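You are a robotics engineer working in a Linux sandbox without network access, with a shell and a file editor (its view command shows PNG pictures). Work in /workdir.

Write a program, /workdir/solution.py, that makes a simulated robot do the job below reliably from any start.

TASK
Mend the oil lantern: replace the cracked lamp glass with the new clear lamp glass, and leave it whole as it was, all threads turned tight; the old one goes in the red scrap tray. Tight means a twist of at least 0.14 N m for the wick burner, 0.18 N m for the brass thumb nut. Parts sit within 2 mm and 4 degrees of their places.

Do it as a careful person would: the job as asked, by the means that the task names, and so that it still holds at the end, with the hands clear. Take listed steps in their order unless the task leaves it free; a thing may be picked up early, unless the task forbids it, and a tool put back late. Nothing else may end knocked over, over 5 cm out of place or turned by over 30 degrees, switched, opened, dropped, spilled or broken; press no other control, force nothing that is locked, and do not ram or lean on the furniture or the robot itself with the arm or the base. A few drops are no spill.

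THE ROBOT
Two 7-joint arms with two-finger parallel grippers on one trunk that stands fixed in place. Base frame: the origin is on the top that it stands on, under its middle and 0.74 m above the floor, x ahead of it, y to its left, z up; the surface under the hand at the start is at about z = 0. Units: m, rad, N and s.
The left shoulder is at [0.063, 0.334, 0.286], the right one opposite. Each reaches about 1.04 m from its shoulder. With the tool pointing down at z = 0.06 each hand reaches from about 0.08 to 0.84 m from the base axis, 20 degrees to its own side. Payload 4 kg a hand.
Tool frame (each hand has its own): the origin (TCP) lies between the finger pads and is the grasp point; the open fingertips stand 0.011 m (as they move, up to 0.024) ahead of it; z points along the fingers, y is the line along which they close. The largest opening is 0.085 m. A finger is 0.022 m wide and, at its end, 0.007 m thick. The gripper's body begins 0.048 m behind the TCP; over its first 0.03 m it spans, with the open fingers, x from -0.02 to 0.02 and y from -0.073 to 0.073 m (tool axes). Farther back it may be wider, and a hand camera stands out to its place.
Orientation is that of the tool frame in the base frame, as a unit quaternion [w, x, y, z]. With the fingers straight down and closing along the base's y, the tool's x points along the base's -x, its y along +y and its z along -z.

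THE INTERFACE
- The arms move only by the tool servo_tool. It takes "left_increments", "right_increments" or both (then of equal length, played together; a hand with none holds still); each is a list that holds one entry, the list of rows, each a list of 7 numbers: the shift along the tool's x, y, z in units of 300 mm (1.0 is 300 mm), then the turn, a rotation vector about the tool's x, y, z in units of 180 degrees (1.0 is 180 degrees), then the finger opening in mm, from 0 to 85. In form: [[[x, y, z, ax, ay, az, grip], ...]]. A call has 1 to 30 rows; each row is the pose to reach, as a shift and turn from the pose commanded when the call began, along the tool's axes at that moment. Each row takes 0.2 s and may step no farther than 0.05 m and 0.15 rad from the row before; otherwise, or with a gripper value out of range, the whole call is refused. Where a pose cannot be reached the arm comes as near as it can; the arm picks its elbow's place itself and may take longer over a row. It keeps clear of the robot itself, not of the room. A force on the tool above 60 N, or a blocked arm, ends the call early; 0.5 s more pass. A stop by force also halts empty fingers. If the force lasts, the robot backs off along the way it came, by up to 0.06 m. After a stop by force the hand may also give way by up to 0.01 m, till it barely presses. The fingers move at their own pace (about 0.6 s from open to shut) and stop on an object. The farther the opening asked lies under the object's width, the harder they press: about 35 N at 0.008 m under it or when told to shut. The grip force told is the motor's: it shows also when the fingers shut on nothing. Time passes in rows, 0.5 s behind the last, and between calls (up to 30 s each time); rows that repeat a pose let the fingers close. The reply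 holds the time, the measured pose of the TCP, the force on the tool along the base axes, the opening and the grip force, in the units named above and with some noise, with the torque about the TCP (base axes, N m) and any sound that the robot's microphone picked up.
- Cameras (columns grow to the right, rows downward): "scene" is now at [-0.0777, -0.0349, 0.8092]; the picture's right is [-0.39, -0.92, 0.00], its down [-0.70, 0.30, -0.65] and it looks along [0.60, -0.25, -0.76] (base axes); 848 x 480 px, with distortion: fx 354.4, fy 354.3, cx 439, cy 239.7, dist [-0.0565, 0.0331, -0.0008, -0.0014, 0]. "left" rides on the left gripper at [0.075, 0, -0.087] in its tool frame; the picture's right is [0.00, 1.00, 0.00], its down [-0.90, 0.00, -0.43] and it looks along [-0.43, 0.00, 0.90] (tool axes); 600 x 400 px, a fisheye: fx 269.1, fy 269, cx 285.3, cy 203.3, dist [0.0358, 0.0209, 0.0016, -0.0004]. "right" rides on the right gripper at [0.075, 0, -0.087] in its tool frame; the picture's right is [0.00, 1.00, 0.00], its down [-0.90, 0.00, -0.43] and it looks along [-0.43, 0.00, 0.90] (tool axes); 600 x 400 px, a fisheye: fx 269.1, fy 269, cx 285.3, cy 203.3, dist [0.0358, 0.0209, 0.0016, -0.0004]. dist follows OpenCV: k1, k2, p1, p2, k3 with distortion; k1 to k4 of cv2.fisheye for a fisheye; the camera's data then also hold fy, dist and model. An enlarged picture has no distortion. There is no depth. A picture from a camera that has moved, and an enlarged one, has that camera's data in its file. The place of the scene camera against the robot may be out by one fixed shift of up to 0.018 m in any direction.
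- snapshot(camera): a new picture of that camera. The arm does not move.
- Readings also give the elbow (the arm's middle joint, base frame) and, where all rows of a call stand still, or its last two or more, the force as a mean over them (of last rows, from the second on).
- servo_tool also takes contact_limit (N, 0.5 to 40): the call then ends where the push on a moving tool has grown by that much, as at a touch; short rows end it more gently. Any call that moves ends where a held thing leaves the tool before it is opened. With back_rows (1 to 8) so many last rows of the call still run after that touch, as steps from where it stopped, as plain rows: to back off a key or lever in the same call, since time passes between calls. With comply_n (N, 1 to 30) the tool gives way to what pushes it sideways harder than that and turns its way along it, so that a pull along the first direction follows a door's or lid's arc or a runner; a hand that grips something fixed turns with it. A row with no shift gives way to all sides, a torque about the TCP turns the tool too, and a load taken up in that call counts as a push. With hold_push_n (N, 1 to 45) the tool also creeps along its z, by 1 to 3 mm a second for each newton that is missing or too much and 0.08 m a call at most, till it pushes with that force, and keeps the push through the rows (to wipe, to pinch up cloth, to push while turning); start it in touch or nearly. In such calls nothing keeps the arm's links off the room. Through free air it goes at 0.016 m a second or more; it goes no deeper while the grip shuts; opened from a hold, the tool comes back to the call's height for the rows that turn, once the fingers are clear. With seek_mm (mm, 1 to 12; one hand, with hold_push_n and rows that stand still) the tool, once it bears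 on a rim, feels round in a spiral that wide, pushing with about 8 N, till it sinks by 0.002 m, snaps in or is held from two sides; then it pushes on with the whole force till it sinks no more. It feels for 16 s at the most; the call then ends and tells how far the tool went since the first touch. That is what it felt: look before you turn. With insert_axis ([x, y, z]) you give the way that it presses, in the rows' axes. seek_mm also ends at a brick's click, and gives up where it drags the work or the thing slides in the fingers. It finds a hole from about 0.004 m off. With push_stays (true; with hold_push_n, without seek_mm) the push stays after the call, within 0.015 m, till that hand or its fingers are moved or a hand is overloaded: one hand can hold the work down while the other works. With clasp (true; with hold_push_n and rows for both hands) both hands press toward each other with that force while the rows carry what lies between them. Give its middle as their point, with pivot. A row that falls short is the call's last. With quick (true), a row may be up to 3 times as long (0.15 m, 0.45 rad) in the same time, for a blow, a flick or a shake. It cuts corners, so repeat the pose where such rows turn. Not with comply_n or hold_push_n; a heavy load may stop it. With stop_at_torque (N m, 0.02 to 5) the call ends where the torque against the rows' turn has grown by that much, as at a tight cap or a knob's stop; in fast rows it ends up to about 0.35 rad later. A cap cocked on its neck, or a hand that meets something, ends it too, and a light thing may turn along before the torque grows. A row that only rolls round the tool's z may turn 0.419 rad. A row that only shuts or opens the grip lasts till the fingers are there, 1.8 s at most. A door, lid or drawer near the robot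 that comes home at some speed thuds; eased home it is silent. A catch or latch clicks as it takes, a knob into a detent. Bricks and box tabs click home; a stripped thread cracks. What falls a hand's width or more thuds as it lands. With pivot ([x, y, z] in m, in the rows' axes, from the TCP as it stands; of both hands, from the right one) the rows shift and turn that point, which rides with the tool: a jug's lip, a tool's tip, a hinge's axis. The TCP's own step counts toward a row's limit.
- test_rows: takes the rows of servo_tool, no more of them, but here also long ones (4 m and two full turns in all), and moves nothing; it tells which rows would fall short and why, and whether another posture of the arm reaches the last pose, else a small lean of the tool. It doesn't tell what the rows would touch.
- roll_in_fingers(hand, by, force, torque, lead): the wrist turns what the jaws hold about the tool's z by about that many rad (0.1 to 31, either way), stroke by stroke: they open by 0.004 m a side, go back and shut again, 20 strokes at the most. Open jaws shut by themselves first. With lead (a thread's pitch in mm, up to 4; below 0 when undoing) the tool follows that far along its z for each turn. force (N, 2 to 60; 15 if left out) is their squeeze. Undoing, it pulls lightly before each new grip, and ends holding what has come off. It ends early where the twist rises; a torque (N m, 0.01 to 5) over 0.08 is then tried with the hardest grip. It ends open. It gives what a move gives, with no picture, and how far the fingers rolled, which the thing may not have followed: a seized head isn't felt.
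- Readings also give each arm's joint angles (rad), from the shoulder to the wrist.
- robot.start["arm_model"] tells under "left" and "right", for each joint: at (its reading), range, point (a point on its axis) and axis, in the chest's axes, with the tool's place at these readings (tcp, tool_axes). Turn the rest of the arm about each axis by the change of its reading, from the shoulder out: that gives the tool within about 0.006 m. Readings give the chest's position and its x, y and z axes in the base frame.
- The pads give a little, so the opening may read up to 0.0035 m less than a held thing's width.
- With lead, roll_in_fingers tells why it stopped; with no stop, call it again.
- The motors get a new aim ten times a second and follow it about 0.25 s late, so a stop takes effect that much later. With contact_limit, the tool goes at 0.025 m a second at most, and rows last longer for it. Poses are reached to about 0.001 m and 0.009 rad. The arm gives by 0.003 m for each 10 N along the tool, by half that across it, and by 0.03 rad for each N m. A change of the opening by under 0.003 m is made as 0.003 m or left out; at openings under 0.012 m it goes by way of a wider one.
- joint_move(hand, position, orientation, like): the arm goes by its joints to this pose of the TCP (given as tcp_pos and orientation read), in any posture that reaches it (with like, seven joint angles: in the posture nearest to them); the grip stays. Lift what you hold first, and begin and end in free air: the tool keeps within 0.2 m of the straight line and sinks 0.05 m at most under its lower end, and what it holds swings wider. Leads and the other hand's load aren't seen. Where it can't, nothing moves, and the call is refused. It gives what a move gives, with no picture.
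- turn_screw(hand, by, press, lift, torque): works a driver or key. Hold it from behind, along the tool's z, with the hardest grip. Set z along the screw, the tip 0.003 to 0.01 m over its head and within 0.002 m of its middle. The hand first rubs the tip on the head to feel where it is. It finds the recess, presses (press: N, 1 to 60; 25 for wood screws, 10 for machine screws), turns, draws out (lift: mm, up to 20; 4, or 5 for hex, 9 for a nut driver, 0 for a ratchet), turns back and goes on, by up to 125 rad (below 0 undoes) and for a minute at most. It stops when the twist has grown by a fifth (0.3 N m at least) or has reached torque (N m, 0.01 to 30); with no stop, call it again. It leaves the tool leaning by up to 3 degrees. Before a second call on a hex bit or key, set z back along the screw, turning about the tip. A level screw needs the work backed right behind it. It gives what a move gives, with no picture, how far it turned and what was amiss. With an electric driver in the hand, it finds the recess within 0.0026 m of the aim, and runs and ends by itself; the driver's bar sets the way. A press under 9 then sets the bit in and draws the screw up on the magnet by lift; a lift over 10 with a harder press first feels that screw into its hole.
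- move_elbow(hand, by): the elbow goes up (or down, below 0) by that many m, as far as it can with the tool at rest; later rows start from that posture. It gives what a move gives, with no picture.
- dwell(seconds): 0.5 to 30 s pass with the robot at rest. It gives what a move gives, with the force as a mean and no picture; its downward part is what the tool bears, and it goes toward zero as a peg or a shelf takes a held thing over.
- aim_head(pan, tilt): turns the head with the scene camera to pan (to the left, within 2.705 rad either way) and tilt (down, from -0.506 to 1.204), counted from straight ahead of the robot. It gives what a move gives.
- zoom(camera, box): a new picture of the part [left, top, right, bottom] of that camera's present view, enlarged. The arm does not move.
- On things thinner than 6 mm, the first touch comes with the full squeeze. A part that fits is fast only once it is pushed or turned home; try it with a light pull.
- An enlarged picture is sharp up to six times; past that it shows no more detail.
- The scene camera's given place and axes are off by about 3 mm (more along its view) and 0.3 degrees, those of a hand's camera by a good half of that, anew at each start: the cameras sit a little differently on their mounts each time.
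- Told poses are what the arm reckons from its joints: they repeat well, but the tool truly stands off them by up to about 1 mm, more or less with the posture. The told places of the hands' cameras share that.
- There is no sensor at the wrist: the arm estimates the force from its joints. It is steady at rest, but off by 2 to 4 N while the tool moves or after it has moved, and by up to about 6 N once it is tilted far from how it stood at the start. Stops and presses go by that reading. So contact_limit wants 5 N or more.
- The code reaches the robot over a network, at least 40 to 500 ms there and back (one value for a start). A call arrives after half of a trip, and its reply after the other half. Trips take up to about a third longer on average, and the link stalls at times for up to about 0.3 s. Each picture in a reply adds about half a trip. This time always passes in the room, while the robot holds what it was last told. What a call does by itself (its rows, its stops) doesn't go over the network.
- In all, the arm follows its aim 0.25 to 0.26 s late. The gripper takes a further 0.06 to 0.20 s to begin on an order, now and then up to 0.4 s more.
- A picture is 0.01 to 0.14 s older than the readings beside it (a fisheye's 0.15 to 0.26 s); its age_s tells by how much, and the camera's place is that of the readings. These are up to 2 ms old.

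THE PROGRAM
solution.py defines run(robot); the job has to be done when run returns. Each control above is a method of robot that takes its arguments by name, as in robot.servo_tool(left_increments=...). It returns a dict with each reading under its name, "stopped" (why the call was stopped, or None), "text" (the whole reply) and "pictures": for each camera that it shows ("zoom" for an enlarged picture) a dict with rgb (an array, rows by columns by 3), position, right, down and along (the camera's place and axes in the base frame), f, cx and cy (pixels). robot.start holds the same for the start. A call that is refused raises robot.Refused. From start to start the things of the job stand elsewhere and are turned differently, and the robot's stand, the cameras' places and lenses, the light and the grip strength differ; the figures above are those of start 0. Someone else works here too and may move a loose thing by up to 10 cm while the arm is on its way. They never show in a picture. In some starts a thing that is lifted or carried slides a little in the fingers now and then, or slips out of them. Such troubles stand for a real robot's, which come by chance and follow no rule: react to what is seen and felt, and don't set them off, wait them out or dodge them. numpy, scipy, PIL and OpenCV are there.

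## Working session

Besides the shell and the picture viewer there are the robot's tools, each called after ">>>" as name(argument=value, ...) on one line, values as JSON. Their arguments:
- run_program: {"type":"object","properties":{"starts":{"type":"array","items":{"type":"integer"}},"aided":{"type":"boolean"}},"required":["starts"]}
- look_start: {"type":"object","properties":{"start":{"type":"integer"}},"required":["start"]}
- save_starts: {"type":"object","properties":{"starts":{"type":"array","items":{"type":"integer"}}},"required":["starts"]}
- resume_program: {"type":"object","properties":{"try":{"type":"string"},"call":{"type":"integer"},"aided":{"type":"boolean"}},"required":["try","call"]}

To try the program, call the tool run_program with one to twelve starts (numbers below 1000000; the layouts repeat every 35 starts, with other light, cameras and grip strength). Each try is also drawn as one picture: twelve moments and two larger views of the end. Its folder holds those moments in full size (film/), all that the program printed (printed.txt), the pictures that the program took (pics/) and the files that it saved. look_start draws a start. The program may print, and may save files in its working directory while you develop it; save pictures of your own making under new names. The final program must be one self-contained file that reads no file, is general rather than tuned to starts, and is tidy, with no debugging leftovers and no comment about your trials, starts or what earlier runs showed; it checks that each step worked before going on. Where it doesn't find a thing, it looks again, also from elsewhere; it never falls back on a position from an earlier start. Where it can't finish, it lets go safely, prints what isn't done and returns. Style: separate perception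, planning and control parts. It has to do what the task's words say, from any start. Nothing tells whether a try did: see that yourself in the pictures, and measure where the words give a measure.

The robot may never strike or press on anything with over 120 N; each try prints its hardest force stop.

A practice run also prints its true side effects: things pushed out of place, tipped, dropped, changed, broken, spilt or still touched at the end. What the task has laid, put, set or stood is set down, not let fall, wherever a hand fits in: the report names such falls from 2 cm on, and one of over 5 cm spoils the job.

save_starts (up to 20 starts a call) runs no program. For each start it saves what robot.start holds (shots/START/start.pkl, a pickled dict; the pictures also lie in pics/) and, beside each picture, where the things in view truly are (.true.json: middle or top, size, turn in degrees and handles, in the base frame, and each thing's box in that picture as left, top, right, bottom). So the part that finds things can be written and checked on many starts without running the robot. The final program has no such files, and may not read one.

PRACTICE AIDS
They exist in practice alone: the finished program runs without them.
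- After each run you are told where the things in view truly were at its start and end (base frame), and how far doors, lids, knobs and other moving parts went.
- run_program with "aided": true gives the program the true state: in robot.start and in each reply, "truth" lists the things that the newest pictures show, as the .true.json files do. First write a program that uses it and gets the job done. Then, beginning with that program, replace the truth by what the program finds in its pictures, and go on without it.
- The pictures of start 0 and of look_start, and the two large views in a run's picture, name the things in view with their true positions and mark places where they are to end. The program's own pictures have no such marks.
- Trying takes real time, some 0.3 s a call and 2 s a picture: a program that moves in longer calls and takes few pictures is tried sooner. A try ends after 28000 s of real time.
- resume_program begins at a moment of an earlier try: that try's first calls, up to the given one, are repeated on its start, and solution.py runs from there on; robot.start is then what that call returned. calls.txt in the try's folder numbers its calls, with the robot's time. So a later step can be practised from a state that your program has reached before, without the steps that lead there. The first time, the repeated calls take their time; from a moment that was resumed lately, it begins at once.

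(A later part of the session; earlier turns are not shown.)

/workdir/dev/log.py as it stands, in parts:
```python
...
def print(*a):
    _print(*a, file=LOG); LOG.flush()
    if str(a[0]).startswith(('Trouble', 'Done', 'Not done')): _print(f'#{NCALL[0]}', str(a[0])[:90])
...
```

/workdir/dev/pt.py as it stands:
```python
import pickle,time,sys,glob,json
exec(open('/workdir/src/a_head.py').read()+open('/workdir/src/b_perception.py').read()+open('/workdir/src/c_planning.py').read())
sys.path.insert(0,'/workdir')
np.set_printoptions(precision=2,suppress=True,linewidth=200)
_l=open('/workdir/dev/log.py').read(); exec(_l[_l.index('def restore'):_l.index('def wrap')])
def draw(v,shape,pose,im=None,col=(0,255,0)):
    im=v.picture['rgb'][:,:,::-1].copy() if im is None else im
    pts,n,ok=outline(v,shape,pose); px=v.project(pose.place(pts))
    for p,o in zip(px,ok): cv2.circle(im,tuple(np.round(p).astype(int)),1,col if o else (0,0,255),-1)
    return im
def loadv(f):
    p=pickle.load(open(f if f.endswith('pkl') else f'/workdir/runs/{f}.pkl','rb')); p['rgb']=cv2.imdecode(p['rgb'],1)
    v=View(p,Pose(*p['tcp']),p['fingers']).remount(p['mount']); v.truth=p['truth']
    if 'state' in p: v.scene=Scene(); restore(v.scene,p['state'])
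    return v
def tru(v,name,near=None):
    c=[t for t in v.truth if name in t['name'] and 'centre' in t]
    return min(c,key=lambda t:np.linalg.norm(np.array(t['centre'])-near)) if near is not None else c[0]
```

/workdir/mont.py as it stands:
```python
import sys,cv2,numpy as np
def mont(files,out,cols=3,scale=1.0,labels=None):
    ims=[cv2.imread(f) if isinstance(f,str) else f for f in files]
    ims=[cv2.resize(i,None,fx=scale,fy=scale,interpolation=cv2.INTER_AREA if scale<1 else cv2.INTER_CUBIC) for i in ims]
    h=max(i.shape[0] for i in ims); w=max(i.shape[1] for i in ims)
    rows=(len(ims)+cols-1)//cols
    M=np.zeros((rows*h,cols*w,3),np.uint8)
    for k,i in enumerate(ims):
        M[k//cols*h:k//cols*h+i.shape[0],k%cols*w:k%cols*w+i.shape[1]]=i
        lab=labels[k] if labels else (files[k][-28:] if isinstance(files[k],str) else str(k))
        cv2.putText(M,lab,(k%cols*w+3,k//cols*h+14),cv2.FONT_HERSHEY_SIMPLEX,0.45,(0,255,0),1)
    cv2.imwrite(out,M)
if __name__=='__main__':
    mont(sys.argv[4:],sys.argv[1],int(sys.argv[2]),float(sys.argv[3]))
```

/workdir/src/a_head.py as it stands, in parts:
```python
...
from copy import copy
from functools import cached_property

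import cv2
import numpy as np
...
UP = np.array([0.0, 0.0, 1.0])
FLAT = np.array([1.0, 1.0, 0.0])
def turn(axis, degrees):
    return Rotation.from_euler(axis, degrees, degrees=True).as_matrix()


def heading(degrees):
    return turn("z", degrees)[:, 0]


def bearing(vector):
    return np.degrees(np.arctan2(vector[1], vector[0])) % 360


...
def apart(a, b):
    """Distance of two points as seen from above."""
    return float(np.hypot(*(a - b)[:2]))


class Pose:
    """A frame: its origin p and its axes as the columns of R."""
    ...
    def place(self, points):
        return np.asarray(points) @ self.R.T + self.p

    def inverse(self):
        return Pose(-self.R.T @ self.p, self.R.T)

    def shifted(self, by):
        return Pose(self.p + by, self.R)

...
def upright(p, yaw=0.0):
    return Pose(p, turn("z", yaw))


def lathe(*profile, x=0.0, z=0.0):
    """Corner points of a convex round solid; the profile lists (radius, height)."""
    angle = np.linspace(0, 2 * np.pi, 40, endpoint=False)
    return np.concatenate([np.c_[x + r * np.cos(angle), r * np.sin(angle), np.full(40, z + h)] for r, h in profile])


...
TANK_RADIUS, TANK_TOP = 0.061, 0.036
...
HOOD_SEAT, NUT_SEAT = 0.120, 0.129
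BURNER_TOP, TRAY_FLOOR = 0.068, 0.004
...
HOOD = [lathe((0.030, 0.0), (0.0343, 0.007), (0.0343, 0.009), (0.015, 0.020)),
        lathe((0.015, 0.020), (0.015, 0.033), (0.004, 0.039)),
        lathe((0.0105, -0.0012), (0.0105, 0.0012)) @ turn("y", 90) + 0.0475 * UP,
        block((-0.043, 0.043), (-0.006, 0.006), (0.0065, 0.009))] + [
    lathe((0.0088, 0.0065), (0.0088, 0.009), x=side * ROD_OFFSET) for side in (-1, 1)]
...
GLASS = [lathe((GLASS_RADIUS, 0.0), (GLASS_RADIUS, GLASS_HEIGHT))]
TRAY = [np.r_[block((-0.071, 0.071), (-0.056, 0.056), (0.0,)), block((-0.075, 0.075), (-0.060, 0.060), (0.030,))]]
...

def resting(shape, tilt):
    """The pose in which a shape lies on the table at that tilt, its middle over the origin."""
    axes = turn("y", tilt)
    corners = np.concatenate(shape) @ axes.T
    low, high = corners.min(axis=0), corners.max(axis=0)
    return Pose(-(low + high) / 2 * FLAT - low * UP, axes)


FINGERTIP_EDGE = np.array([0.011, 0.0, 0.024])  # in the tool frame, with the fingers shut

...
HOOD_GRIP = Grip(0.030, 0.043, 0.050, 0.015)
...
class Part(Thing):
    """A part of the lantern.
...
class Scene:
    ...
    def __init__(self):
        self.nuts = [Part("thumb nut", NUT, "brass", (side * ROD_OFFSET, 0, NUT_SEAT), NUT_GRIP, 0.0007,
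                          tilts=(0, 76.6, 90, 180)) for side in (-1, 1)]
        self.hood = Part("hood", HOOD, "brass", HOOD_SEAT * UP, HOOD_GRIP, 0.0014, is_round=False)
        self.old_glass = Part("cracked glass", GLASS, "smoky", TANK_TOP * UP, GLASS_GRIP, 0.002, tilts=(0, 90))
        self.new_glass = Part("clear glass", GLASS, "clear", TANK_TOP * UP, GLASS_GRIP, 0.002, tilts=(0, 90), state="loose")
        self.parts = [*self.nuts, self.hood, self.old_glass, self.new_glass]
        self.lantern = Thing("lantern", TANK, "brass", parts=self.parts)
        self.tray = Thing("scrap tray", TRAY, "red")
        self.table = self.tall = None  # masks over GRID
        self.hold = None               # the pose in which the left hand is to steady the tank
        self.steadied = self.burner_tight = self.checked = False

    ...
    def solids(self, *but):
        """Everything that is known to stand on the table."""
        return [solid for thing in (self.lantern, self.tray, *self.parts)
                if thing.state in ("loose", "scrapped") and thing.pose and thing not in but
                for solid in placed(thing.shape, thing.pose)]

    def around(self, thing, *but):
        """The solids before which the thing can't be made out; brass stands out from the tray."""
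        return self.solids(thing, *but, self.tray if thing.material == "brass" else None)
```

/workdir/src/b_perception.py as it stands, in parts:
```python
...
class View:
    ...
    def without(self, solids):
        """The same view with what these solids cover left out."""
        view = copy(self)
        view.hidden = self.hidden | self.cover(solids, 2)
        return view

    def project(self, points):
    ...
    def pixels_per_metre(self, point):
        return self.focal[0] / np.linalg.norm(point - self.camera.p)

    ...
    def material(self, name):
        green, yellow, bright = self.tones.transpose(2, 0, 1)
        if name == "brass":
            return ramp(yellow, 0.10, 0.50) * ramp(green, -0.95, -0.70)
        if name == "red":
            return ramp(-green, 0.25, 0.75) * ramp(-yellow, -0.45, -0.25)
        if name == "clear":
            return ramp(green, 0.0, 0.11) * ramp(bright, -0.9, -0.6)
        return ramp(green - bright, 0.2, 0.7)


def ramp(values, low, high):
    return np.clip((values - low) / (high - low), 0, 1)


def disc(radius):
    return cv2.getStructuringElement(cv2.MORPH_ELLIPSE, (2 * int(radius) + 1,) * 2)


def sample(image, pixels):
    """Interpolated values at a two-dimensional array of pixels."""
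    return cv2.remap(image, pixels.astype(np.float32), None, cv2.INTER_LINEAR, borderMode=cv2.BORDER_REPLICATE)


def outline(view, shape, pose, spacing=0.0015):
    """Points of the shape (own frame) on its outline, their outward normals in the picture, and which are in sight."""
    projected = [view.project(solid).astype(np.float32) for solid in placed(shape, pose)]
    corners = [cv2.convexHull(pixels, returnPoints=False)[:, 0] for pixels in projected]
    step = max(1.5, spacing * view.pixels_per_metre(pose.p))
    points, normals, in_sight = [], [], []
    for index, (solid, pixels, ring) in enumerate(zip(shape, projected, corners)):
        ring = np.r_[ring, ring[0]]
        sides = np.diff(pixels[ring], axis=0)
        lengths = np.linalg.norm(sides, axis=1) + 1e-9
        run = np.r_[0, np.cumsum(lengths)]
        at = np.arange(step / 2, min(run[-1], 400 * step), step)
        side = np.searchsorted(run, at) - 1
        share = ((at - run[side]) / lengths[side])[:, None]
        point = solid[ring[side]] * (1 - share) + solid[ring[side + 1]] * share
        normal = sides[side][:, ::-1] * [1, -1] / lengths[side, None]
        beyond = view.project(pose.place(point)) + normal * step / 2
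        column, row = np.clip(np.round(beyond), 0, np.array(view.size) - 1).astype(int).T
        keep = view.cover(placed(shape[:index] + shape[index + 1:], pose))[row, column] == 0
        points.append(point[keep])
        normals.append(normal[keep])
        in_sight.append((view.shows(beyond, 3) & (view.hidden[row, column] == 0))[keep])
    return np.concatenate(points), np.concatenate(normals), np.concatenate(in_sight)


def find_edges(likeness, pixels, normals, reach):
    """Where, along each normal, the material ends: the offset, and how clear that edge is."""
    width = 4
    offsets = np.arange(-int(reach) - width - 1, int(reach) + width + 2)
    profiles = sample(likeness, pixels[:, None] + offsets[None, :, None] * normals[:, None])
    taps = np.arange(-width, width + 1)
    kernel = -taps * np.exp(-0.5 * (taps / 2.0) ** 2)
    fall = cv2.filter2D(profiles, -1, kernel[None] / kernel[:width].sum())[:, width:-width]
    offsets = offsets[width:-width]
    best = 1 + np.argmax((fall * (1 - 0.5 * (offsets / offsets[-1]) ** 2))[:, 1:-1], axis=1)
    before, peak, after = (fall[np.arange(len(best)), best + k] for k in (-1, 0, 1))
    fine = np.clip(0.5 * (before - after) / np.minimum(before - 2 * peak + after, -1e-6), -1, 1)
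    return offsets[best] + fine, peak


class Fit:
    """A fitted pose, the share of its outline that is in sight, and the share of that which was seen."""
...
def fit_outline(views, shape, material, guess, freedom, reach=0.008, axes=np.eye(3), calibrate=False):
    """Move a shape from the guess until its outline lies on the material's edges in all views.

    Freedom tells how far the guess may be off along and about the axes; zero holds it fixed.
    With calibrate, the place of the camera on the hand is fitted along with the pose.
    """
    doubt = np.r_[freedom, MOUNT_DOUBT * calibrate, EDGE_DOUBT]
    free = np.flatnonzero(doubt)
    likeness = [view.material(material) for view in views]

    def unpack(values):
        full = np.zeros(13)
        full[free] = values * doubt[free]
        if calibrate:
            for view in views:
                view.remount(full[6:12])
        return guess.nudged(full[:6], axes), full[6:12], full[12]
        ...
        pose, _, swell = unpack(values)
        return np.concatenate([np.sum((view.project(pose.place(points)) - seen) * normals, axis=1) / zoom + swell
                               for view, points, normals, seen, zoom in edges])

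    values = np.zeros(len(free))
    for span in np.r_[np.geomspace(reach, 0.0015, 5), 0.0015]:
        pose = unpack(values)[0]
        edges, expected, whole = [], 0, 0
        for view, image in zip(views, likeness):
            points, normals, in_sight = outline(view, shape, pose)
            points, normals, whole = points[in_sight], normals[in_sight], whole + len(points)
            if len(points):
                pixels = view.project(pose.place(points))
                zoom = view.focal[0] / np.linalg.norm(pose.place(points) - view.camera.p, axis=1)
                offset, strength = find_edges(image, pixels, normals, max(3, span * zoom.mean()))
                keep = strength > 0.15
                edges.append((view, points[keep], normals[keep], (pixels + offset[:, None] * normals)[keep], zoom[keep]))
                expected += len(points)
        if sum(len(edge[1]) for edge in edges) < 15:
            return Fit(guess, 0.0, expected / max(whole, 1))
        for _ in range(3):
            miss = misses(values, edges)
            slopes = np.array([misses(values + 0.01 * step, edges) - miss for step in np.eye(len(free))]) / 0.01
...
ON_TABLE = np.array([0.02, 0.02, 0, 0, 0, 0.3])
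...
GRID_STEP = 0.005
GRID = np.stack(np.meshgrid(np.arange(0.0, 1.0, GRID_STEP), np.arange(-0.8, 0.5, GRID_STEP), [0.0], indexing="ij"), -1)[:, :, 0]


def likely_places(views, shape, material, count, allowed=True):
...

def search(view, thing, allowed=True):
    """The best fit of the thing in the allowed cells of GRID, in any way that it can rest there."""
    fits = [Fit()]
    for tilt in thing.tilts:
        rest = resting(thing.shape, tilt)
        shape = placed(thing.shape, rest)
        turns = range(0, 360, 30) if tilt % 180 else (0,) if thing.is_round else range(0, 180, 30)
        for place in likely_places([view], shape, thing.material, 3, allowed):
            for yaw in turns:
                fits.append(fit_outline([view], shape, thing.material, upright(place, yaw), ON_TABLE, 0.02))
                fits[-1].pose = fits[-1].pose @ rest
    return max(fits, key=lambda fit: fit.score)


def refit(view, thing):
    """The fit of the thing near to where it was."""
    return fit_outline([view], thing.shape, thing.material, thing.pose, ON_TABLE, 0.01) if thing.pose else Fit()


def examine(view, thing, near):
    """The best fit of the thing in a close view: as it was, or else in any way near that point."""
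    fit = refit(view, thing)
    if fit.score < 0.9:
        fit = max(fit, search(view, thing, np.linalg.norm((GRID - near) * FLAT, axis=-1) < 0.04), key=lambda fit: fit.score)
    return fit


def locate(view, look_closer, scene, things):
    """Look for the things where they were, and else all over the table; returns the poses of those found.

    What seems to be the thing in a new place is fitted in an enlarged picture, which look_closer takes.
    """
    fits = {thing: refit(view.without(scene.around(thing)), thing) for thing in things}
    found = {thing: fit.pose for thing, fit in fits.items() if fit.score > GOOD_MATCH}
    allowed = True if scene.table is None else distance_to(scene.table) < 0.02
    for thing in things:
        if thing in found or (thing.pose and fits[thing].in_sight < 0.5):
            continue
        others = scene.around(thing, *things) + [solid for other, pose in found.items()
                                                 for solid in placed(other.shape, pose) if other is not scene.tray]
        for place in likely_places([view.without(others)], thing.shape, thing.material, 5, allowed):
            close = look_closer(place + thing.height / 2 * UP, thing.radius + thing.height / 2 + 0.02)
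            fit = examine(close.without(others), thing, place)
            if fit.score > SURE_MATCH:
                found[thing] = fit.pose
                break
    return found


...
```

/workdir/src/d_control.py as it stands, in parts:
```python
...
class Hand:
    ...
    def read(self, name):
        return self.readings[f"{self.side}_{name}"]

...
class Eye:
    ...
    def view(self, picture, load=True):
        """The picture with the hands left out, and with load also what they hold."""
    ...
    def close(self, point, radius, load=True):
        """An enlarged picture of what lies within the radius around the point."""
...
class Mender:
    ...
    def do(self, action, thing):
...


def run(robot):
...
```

```bash
cd /workdir && mkdir -p old/v3 && cp src/*.py old/v3/ && python3 - <<'E'
def sub(p,*pairs):
    s=open(p).read()
    for a,b in pairs:
        if isinstance(a,tuple):
            i=s.index(a[0]); j=s.index(a[1],i); s=s[:i]+b+s[j:]
        else:
            assert s.count(a)==1,(s.count(a),a); s=s.replace(a,b)
    open(p,'w').write(s)
import inspect
open('dev/sub.py','w').write('''def sub(p,*pairs):
    s=open(p).read()
    for a,b in pairs:
        if isinstance(a,tuple):
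            i=s.index(a[0]); j=s.index(a[1],i); s=s[:i]+b+s[j:]
        else:
            assert s.count(a)==1,(s.count(a),a); s=s.replace(a,b)
    open(p,'w').write(s)
''')
sub('src/a_head.py',
 (('def resting(','FINGERTIP_EDGE ='),'''def resting(shape, tilt, spin=0.0):
    """The pose in which a shape, spun about its axis, lies on the table at that tilt, its middle over the origin."""
    axes, corners = turn("y", tilt) @ turn("z", spin), np.concatenate(shape)
    return Pose(-axes[:, 2] * FLAT * corners[:, 2].max() / 2 - (corners @ axes[2]).min() * UP, axes)


'''),
 ('''Part("hood", HOOD, "brass", HOOD_SEAT * UP, HOOD_GRIP, 0.0014, is_round=False)''','''Part("hood", HOOD, "brass", HOOD_SEAT * UP, HOOD_GRIP, 0.0014, is_round=False, tilts=(0, 120))'''),
 (('    def around(self','return self.solids(thing, *but, self.tray if thing.material == "brass" else None)'),'''    def around(self, thing, *but):
        """The solids before which the thing can't be made out."""
        if thing is self.old_glass:
            return []
        '''),
 )
s=open('src/a_head.py').read()
s=s.rstrip('\n')+'''

    def floors(self, thing, near):
        """The heights at which the thing may stand near that point."""
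        by_tank = thing.body is GLASS and apart(near, self.lantern.pose.p) < TANK_RADIUS + 0.05
        return [TRAY_FLOOR if self.in_tray(near) else 0.0] + [TANK_TOP] * by_tank

    def in_tray(self, point):
        return bool(self.tray.pose) and bool(np.all(np.abs(self.tray.pose.inverse().place(point)[:2]) < TRAY[0][0, :2] * -1))
'''
open('src/a_head.py','w').write(s)
sub('src/b_perception.py',
 ('''        return ramp(green - bright, 0.2, 0.7)

''','''        return ramp(green - bright, 0.2, 0.7)

    def layers(self, material):
        """The maps in which to look for edges. Smoky glass takes on the look of what is behind it: any edge will do."""
        return cv2.split(self.tones / np.float32(0.6)) if material == "smoky" else [self.material(material)]


def edge_strength(falls):
    """One measure from how steeply each layer falls outward; among several layers, a rise counts as well."""
    return falls[0] if len(falls) == 1 else np.linalg.norm(falls, axis=0)

'''),
 ('def find_edges(likeness, pixels','def find_edges(layers, pixels'),
 (('    profiles = sample(likeness','    offsets = offsets[width:-width]'),'''    profiles = [sample(layer, pixels[:, None] + offsets[None, :, None] * normals[:, None]) for layer in layers]
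    taps = np.arange(-width, width + 1)
    kernel = -taps * np.exp(-0.5 * (taps / 2.0) ** 2)
    fall = edge_strength([cv2.filter2D(profile, -1, kernel[None] / kernel[:width].sum())[:, width:-width] for profile in profiles])
'''),
 ('likeness = [view.material(material) for view in views]','layers = [view.layers(material) for view in views]'),
 ('for view, image in zip(views, likeness):','for view, images in zip(views, layers):'),
 ('find_edges(image, pixels','find_edges(images, pixels'),
 (('def search(view','def refit('),'''def edge_maps(view, material, blur):
    """For each of 16 directions, how clearly an edge that faces that way lies within the blur of each pixel."""
    slopes = [np.gradient(cv2.GaussianBlur(layer, (0, 0), 1.2)) for layer in view.layers(material)]
    maps = []
    for across, down, _ in (heading(angle).astype(np.float32) for angle in np.arange(0, 360, 22.5)):
        facing = edge_strength([-across * dx - down * dy for dy, dx in slopes])
        aslant = np.abs(edge_strength([across * dy - down * dx for dy, dx in slopes]))
        near = cv2.dilate(ramp(facing - aslant, 0.005, 0.04), disc(blur))
        maps.append(np.pad(np.where(view.hidden, 0.4, cv2.blur(near, (3, 3))), 1, constant_values=0.3))
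    return np.array(maps)


def ways_to_rest(thing, floors):
    """Poses over the origin that come near to any in which the thing can rest."""
    for tilt in thing.tilts:
        yaws = range(0, 360, 15) if tilt % 180 else (0,) if thing.is_round else range(0, 180, 10)
        spins = range(60, 121, 15) if tilt and not thing.is_round else (0,)
        for floor, yaw, spin in product(floors[:1] if tilt else floors, yaws, spins):
            yield upright(floor * UP, yaw) @ resting(thing.shape, tilt, spin)


def search(view, thing, near, floors=(0.0,)):
    """The best fit of the thing in the neighbourhood of a point, in any way that it can rest there."""
    maps = edge_maps(view, thing.material, max(1.0, 0.002 * view.pixels_per_metre(near)))
    guesses = []
    for rest in ways_to_rest(thing, floors):
        pose = rest.shifted(near * FLAT)
        points, normals, _ = outline(view, thing.shape, pose, 0.004)
        if len(points):
            column, row = np.clip(view.project(pose.place(points) + NEIGHBOURHOOD[:, None]) + 1.5, 0, np.add(view.size, 1)).astype(int).T
            scores = maps[np.round(bearing(normals.T) / 22.5).astype(int)[:, None] % 16, row, column].mean(axis=0)
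            guesses.append((scores.max(), pose.shifted(NEIGHBOURHOOD[scores.argmax()])))
    fits = [fit_outline([view], thing.shape, thing.material, pose, ON_TABLE, 0.005)
            for _, pose in sorted(guesses, key=lambda guess: -guess[0])[:6]]
    return max(fits, key=lambda fit: fit.score, default=Fit())


'''),
 (('def examine(view','def locate('),'''def examine(view, scene, thing, near):
    """The best fit of the thing in a close view: as it was, or else in any way near that point."""
    fit = refit(view, thing)
    return fit if fit.score > 0.9 else max(fit, search(view, thing, near, scene.floors(thing, near)), key=lambda fit: fit.score)


'''),
 ('''[0.0], indexing="ij"), -1)[:, :, 0]
''','''[0.0], indexing="ij"), -1)[:, :, 0]
NEIGHBOURHOOD = 0.003 * np.array([(x, y, 0) for x, y in product(range(-15, 16), repeat=2) if np.hypot(x, y) <= 15])
'''),
 ('examine(close.without(others), thing, place)','examine(close.without(others), scene, thing, place)'),
 )
sub('src/a_head.py',('from functools import cached_property\n','from functools import cached_property\nfrom itertools import product\n'))
E
cat > t20.py <<'E'
exec(open('dev/pt.py').read())
import re
NAMES = {'thumb nut': 'nut', 'hood': 'hood', 'cracked glass': 'cracked', 'clear glass': 'clear lamp', 'lantern': 'tank', 'scrap tray': 'tray'}
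rng=np.random.default_rng(0)
rows=[]
for f in sorted(glob.glob(sys.argv[1])):
    for l in open(f+'/log.txt'):
        m=re.search(r'#(\d+) t\d+ examine (.*?) \[(.*?)\] t(\d+) m([\d.]+) s([\d.]+) (true t(\d+) err ([\d.]+))?',l)
        if not m or not m[7] or rng.random()>float(sys.argv[2]): continue
        v=loadv(f'{f}/v{int(m[1]):03d}.pkl'); s=v.scene
        near=np.r_[[float(x)/1000 for x in m[3].split()],0]; name=m[2]
        th=min([t for t in (s.lantern,s.tray,*s.parts) if t.name==name],key=lambda t:0.05 if t.pose is None and t.state=='loose' else 9 if t.pose is None or t.state=='held' else apart(t.middle,near))
        t=tru(v,NAMES[name],near); c=np.array(t['centre'])
        if apart(c,near)<0.03: near=c*FLAT+heading(rng.uniform(0,360))*rng.uniform(0,0.025)
        t0=time.time(); fit=search(v.without(s.around(th)),th,near,s.floors(th,near)); dt=time.time()-t0
        err=np.linalg.norm(fit.pose.place(th.height/2*UP*(name not in('scrap tray',)))[:2]-c[:2])*1000 if fit.pose else 999
        old=float(m[5])*min(1,float(m[6])/.5); there=apart(c,near)<0.03
        rows.append((name,there,old,fit.score,err,dt))
        if (there and (fit.score<0.8 or err>4 or abs(fit.pose.tilt-t['tilt'])>5)) or (not there and fit.score>0.6):
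            print(f[5:],m[1],name,'there' if there else 'absent',f"old {old:.2f} e{m[9]} new {fit.match:.2f}/{fit.in_sight:.2f} e{err:.1f} t{fit.pose.tilt:.0f}/{t['tilt']}")
for n in NAMES:
    r=np.array([x[2:] for x in rows if x[0]==n and x[1]])
    if len(r): print(n,len(r),'median',np.median(r,axis=0),'max t',r[:,3].max().round(1))
print('absent',sum(not x[1] for x in rows))
E
(python3 t20.py 'runs/017_start2[6-9]' 0.6 > /tmp/a.txt 2>&1 &  python3 t20.py 'runs/017_start3[0-467]' 0.6 > /tmp/b.txt 2>&1; wait); cat /tmp/a.txt /tmp/b.txt
```

```text
017_start27 64 lantern there old 0.68 e2.2 new 0.68/0.83 e2.2 t0/0
017_start27 65 lantern there old 0.63 e2.2 new 0.63/0.83 e2.2 t0/0
017_start28 217 clear glass absent old 1.00 e32.1 new 1.00/0.80 e32.1 t0/0
017_start28 295 scrap tray there old 0.65 e1.1 new 0.50/0.78 e3.9 t0/0
thumb nut 35 median [0.97 0.96 0.54 0.38] max t 0.5
hood 6 median [0.98 0.98 0.81 1.1 ] max t 1.4
clear glass 6 median [1.   1.   0.74 0.25] max t 0.3
lantern 3 median [0.68 0.68 2.16 0.87] max t 0.9
scrap tray 4 median [0.8  0.85 2.1  0.33] max t 0.4
absent 4
017_start31 135 scrap tray there old 0.62 e2.3 new 0.58/0.50 e8.9 t0/0
017_start31 138 scrap tray there old 0.64 e17.8 new 0.65/0.49 e9.9 t0/0
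017_start32 128 lantern there old 0.52 e0.6 new 0.55/0.77 e0.3 t0/0
017_start32 131 lantern there old 0.52 e0.6 new 0.49/0.77 e0.9 t0/0
017_start32 208 lantern there old 0.72 e0.9 new 1.00/0.36 e0.9 t0/0
017_start32 209 lantern there old 0.56 e1.0 new 0.54/1.00 e0.8 t0/0
017_start32 210 lantern there old 0.55 e1.3 new 0.56/1.00 e0.9 t0/0
017_start32 211 scrap tray there old 0.55 e1.1 new 0.42/0.75 e4.5 t0/0
017_start33 16 scrap tray there old 0.78 e1.3 new 0.78/1.00 e1.3 t0/0
017_start33 168 lantern there old 0.43 e0.9 new 0.43/0.79 e0.9 t0/0
017_start33 170 lantern there old 0.32 e1.3 new 0.93/0.17 e1.3 t0/0
017_start33 331 lantern there old 0.50 e1.2 new 0.52/0.74 e1.2 t0/0
017_start33 334 lantern absent old 0.44 e645.0 new 0.68/0.67 e606.7 t0/0
017_start34 42 clear glass there old 0.71 e2.3 new 0.78/0.45 e2.3 t90/90
017_start34 43 clear glass there old 0.71 e2.3 new 0.78/0.45 e2.3 t90/90
017_start34 44 clear glass there old 0.70 e2.3 new 0.78/0.45 e2.4 t90/90
017_start36 16 scrap tray there old 0.79 e1.0 new 0.79/1.00 e1.0 t0/0
017_start37 188 lantern there old 0.51 e1.7 new 0.51/0.80 e1.7 t0/0
017_start37 190 lantern there old 0.51 e1.8 new 0.51/0.80 e1.8 t0/0
017_start37 192 lantern there old 0.53 e1.8 new 0.54/0.80 e1.8 t0/0
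thumb nut 15 median [0.99 1.   0.55 0.37] max t 0.5
hood 6 median [0.99 0.99 0.93 1.09] max t 1.6
clear glass 20 median [1.   1.   0.84 0.25] max t 0.5
lantern 11 median [0.52 0.52 0.93 0.42] max t 0.6
scrap tray 7 median [0.78 0.78 1.36 0.28] max t 0.4
absent 4
```

```bash
cd /workdir && cat > t21.py <<'E'
exec(open('dev/pt.py').read())
from mont import mont
ims=[]
for a in sys.argv[1:]:
    f,name=a.split(':'); v=loadv(f); s=v.scene; th=getattr(s,name) if name[:3]!='nut' else s.nuts[int(name[3])]
    t=tru(v,{'lantern':'tank','old_glass':'cracked','new_glass':'clear lamp'}.get(name,name.rstrip('01'))); near=np.array(t['centre'])*FLAT
    w=v.without(s.around(th)); fit=search(w,th,near+[0.01,-0.01,0],s.floors(th,near))
    print(a,f'{fit.match:.2f} {fit.in_sight:.2f}',fit.pose.place(th.height/2*UP)*1000,round(fit.pose.tilt),t['centre'],t['tilt'],[p.state for p in s.parts])
    ims.append(draw(w,th.shape,fit.pose))
mont(ims,'v/m.png',3,0.75)
E
python3 t21.py 017_start32/v128:lantern 017_start33/v168:lantern 017_start37/v188:lantern 017_start33/v016:tray 017_start28/v295:tray 017_start35/v275:new_glass
```

```text
017_start32/v128:lantern 0.52 0.77 [ 558.48 -262.58   71.  ] 0 [0.559, -0.263, 0.071] 0 ['loose', 'loose', 'held', 'fitted', 'loose']
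017_start33/v168:lantern 0.44 0.79 [ 558.22 -262.35   71.  ] 0 [0.559, -0.263, 0.071] 0 ['loose', 'loose', 'held', 'fitted', 'loose']
017_start37/v188:lantern 0.51 0.80 [ 556.92 -259.63   71.  ] 0 [0.558, -0.261, 0.071] 0 ['loose', 'loose', 'held', 'fitted', 'loose']
017_start33/v016:tray 0.78 1.00 [ 705.75 -382.27   15.  ] 0 [0.707, -0.382, 0.015] 0 ['fitted', 'fitted', 'fitted', 'fitted', 'loose']
017_start28/v295:tray 0.50 0.78 [ 705.26 -378.48   19.  ] 0 [0.707, -0.382, 0.015] 0 ['loose', 'loose', 'loose', 'scrapped', 'fitted']
017_start35/v275:new_glass 0.99 0.72 [ 509.16 -212.16   81.  ] 0 [0.511, -0.211, 0.081] 0 ['loose', 'loose', 'loose', 'scrapped', 'loose']
```

View /workdir/v/m.png

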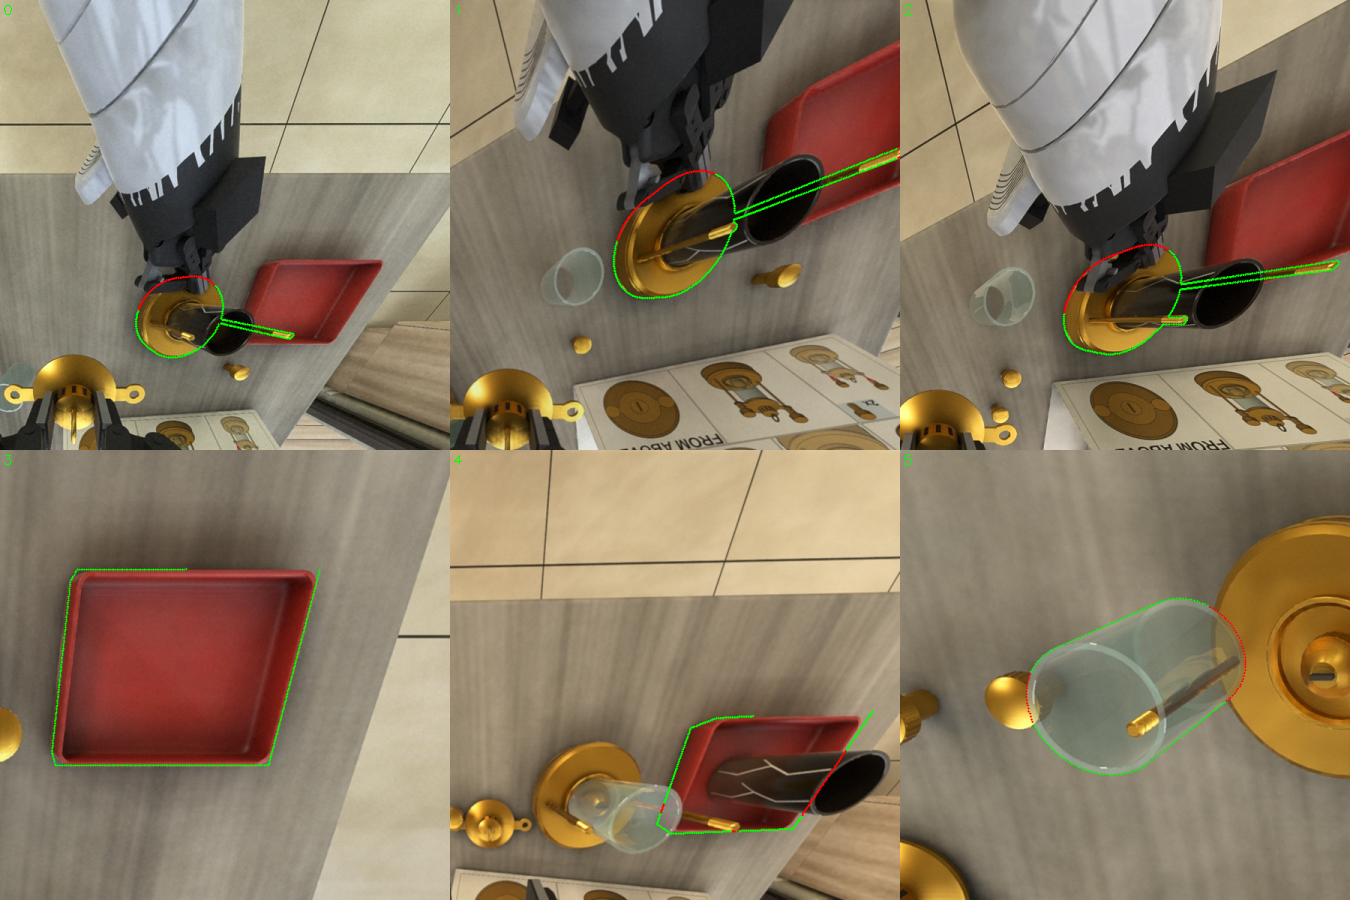

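```bash
cd /workdir && cat > t22.py <<'E'
exec(open('dev/pt.py').read())
def tray(hx,hy,r,bx,top=0.030):
    ring=lambda hx,hy,z:np.concatenate([lathe((r,z))[::2]+[sx*(hx-r),sy*(hy-r),0] for sx in(-1,1) for sy in(-1,1)])
    return [np.r_[ring(hx-bx,hy-bx,0),ring(hx,hy,top)]]
V=[loadv(f) for f in ('017_start33/v016','017_start36/v016','017_start28/v295','017_start31/v135','017_start32/v211')]
V=[v.without(v.scene.around(v.scene.tray)) for v in V]
for hx,hy,r,bx in [(.075,.06,.0001,.004),(.075,.06,.008,.004),(.075,.06,.012,.004),(.075,.06,.008,.002),(.075,.06,.008,.0),(.074,.059,.008,.002),(.0745,.0595,.009,.003),(.076,.061,.009,.003)]:
    out=[]
    for v in V:
        t=tru(v,'tray'); f=fit_outline([v],tray(hx,hy,r,bx),'red',upright(np.array(t['centre'])*FLAT,t['yaw']),ON_TABLE,0.005); out.append(f'{f.match:.2f}/{apart(f.pose.p,np.array(t["centre"]))*1000:.1f}')
    print(hx,hy,r,bx,*out)
E
python3 - <<'E'
exec(open('/workdir/dev/sub.py').read())
sub('/workdir/src/b_perception.py',('        at = np.arange(step / 2, min(run[-1], 400 * step), step)\n','        at = np.arange(step / 2, run[-1], max(step, run[-1] / 400))\n'))
E
python3 t22.py; sed -n '/    def solids/,$p' src/a_head.py
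```

```text
0.075 0.06 0.0001 0.004 0.78/1.4 0.77/1.0 0.66/1.5 0.56/2.6 0.68/1.0
0.075 0.06 0.008 0.004 0.81/1.4 0.80/1.0 0.65/1.7 0.58/2.6 0.62/1.2
0.075 0.06 0.012 0.004 0.84/1.4 0.81/1.0 0.66/2.1 0.58/2.6 0.64/1.3
0.075 0.06 0.008 0.002 0.89/1.2 0.89/1.4 0.61/0.7 0.53/2.8 0.60/1.5
0.075 0.06 0.008 0.0 0.70/1.2 0.71/1.2 0.53/2.2 0.50/4.1 0.57/1.3
0.074 0.059 0.008 0.002 0.88/1.0 0.88/1.4 0.66/0.8 0.67/1.6 0.64/1.5
0.0745 0.0595 0.009 0.003 0.93/1.2 0.90/1.1 0.72/1.7 0.64/2.3 0.59/1.4
0.076 0.061 0.009 0.003 0.88/1.4 0.86/1.0 0.45/1.9 0.51/4.1 0.43/2.1
    def solids(self, *but):
        """Everything that is known to stand on the table."""
        return [solid for thing in (self.lantern, self.tray, *self.parts)
                if thing.state in ("loose", "scrapped") and thing.pose and thing not in but
                for solid in placed(thing.shape, thing.pose)]

    def around(self, thing, *but):
        """The solids before which the thing can't be made out."""
        if thing is self.old_glass:
            return []
        return self.solids(thing, *but, self.tray if thing.material == "brass" else None)

    def floors(self, thing, near):
        """The heights at which the thing may stand near that point."""
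        by_tank = thing.body is GLASS and apart(near, self.lantern.pose.p) < TANK_RADIUS + 0.05
        return [TRAY_FLOOR if self.in_tray(near) else 0.0] + [TANK_TOP] * by_tank

    def in_tray(self, point):
        return bool(self.tray.pose) and bool(np.all(np.abs(self.tray.pose.inverse().place(point)[:2]) < TRAY[0][0, :2] * -1))
```

```bash
cd /workdir && cat > t22.py <<'E'
exec(open('dev/pt.py').read())
from scipy.optimize import minimize
def tray(hx,hy,r,bx,top,rb):
    ring=lambda hx,hy,z,r:np.concatenate([lathe((r,z))[::2]+[sx*(hx-r),sy*(hy-r),0] for sx in(-1,1) for sy in(-1,1)])
    return [np.r_[ring(hx-bx,hy-bx,0,rb),ring(hx,hy,top,r)]]
V=[loadv(f) for f in ('017_start33/v016','017_start36/v016','017_start28/v295','017_start31/v135','017_start32/v211','017_start26/v016','017_start29/v016','017_start30/v016') if glob.glob(f'runs/{f}.pkl')]
V=[v.without(v.scene.around(v.scene.tray)) for v in V]
def ev(x,show=False):
    out=[]
    for v in V:
        t=tru(v,'tray'); f=fit_outline([v],tray(*x/1000),'red',upright(np.array(t['centre'])*FLAT,t['yaw']),ON_TABLE,0.004); out.append(f.match)
    if show: print(x,np.array(out))
    return -np.mean(out)
x=np.array([74.5,59.5,9,3,30,9.])
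r=minimize(ev,x,method='Nelder-Mead',options=dict(initial_simplex=np.r_[[x],x+np.diag([.7,.7,3,1.5,2,3])],maxfev=220))
ev(x,True); ev(r.x,True)
E
python3 t22.py
```

```text
[74.5 59.5  9.   3.  30.   9. ] [0.93 0.9  0.73 0.64 0.59 0.92 0.   0.  ]
[74.74 59.18 10.33  4.3  28.6   7.47] [0.97 0.97 0.79 0.67 0.73 0.95 0.   0.  ]
```

```bash
cd /workdir && python3 - <<'E'
import re,glob,numpy as np
T=[];B=[];L=[]
for f in sorted(glob.glob('runs/01[5-7]*/log.txt')):
    row=[]
    for l in open(f):
        m=re.search(r'twist (-?[\d.]+) \[(.*)\]',l)
        if m:
            v=eval('['+m[2]+']'); a=v[0][0]-v[1][0]; x=float(m[1]); mean=np.mean([q[1] for q in v[2:5]])-v[5][1]
            (B if v[0][0]<150 else T if a<110 else L).append((x,mean)); row.append(f"{'b' if v[0][0]<150 else ''}{a}:{x:.2f}")
    if row and len(row)<14: print(f[5:16],*row)
for n,x in (('tight',T),('burner',B),('full stroke',L)):
    x=np.array(x); print(n,len(x),np.percentile(x,[0,5,25,50,75,95,100],axis=0).T.round(2).tolist())
E
```

```text
015_start10 b2:0.29 120:0.01 120:0.03 121:0.02 120:0.08 73:0.07 19:0.15 11:0.23 35:0.39 4:0.21 18:0.34 15:0.52 1:0.35
015_start11 b3:0.28 120:0.01 120:0.06 121:0.02 120:0.16 61:0.04 47:0.30 6:0.42 5:0.37
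015_start17 b4:0.44 120:-0.02 120:0.09 28:-0.10 120:-0.03 120:0.16 119:0.25 21:0.36 9:0.25 2:0.33 6:0.32 26:0.44
015_start6/ b2:0.28 120:0.11 120:-0.04 120:-0.05 120:0.08 98:0.31 57:0.27 16:0.35
015_start9/ b2:0.29 120:0.07 120:-0.02 120:0.05 120:0.12 86:0.29 26:0.09 8:0.35 11:0.34 9:0.31
016_start14 b5:0.29
016_start18 b1:0.27
016_start19 b2:0.25
016_start20 b1:0.51 120:-0.03 54:0.01 120:0.07 120:0.07 116:0.18 84:0.30 1:0.32 3:0.32
016_start21 b3:0.29
016_start22 b2:0.43 120:0.02 120:0.01 120:0.06 71:-0.16 68:0.21 119:0.33 2:0.36 6:0.40
016_start24 b2:0.24
017_start26 b4:0.21 b2:0.23 120:0.08 120:0.02 120:0.07 120:0.03 109:0.38 46:0.34 2:0.39
017_start27 b2:0.32 120:-0.08 120:0.05 120:0.03 120:0.02 13:0.26 120:0.35 2:0.24 4:0.42 64:0.15 11:0.44 2:0.42 3:0.40
017_start28 b3:0.31 120:-0.03 120:0.10 120:0.13 120:0.09 119:0.22 9:0.15 5:0.29 9:0.21 3:0.32 8:0.38 3:0.46
017_start29 b5:0.19 b0:0.34 120:0.10 120:0.02 120:0.14 120:-0.09 81:0.23 53:0.31 5:0.43 2:0.40
017_start30 b1:0.17 b1:0.28 120:-0.05 120:-0.02 120:0.02 120:0.10 89:0.35 39:0.28 4:0.35
017_start31 b2:0.29 120:0.10 120:0.06 120:-0.01 120:0.05 78:0.22 66:0.45 4:0.37 5:0.18 6:0.44 7:0.27 6:0.41
017_start32 b2:0.25 120:0.05 121:0.05 120:0.16 120:-0.04 104:0.43 34:0.15 3:0.31 7:0.31 1:0.26
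017_start33 b3:0.31 120:0.11 120:0.03 120:0.05 120:0.00 93:0.35 59:0.36 11:0.34
017_start35 b2:0.25
017_start36 b5:0.22 120:0.02 120:0.04 120:0.05 120:0.09 104:0.37 5:0.20 2:0.34 4:0.19 2:0.27 48:0.30 2:0.32
tight 102 [[-0.16, 0.07, 0.24, 0.32, 0.37, 0.44, 0.52], [-0.12, 0.1, 0.25, 0.32, 0.37, 0.43, 0.48]]
burner 28 [[0.17, 0.18, 0.25, 0.28, 0.31, 0.44, 0.51], [0.17, 0.2, 0.25, 0.28, 0.32, 0.39, 0.54]]
full stroke 79 [[-0.15, -0.06, 0.01, 0.05, 0.09, 0.22, 0.35], [-0.11, -0.05, 0.01, 0.04, 0.09, 0.23, 0.34]]
```

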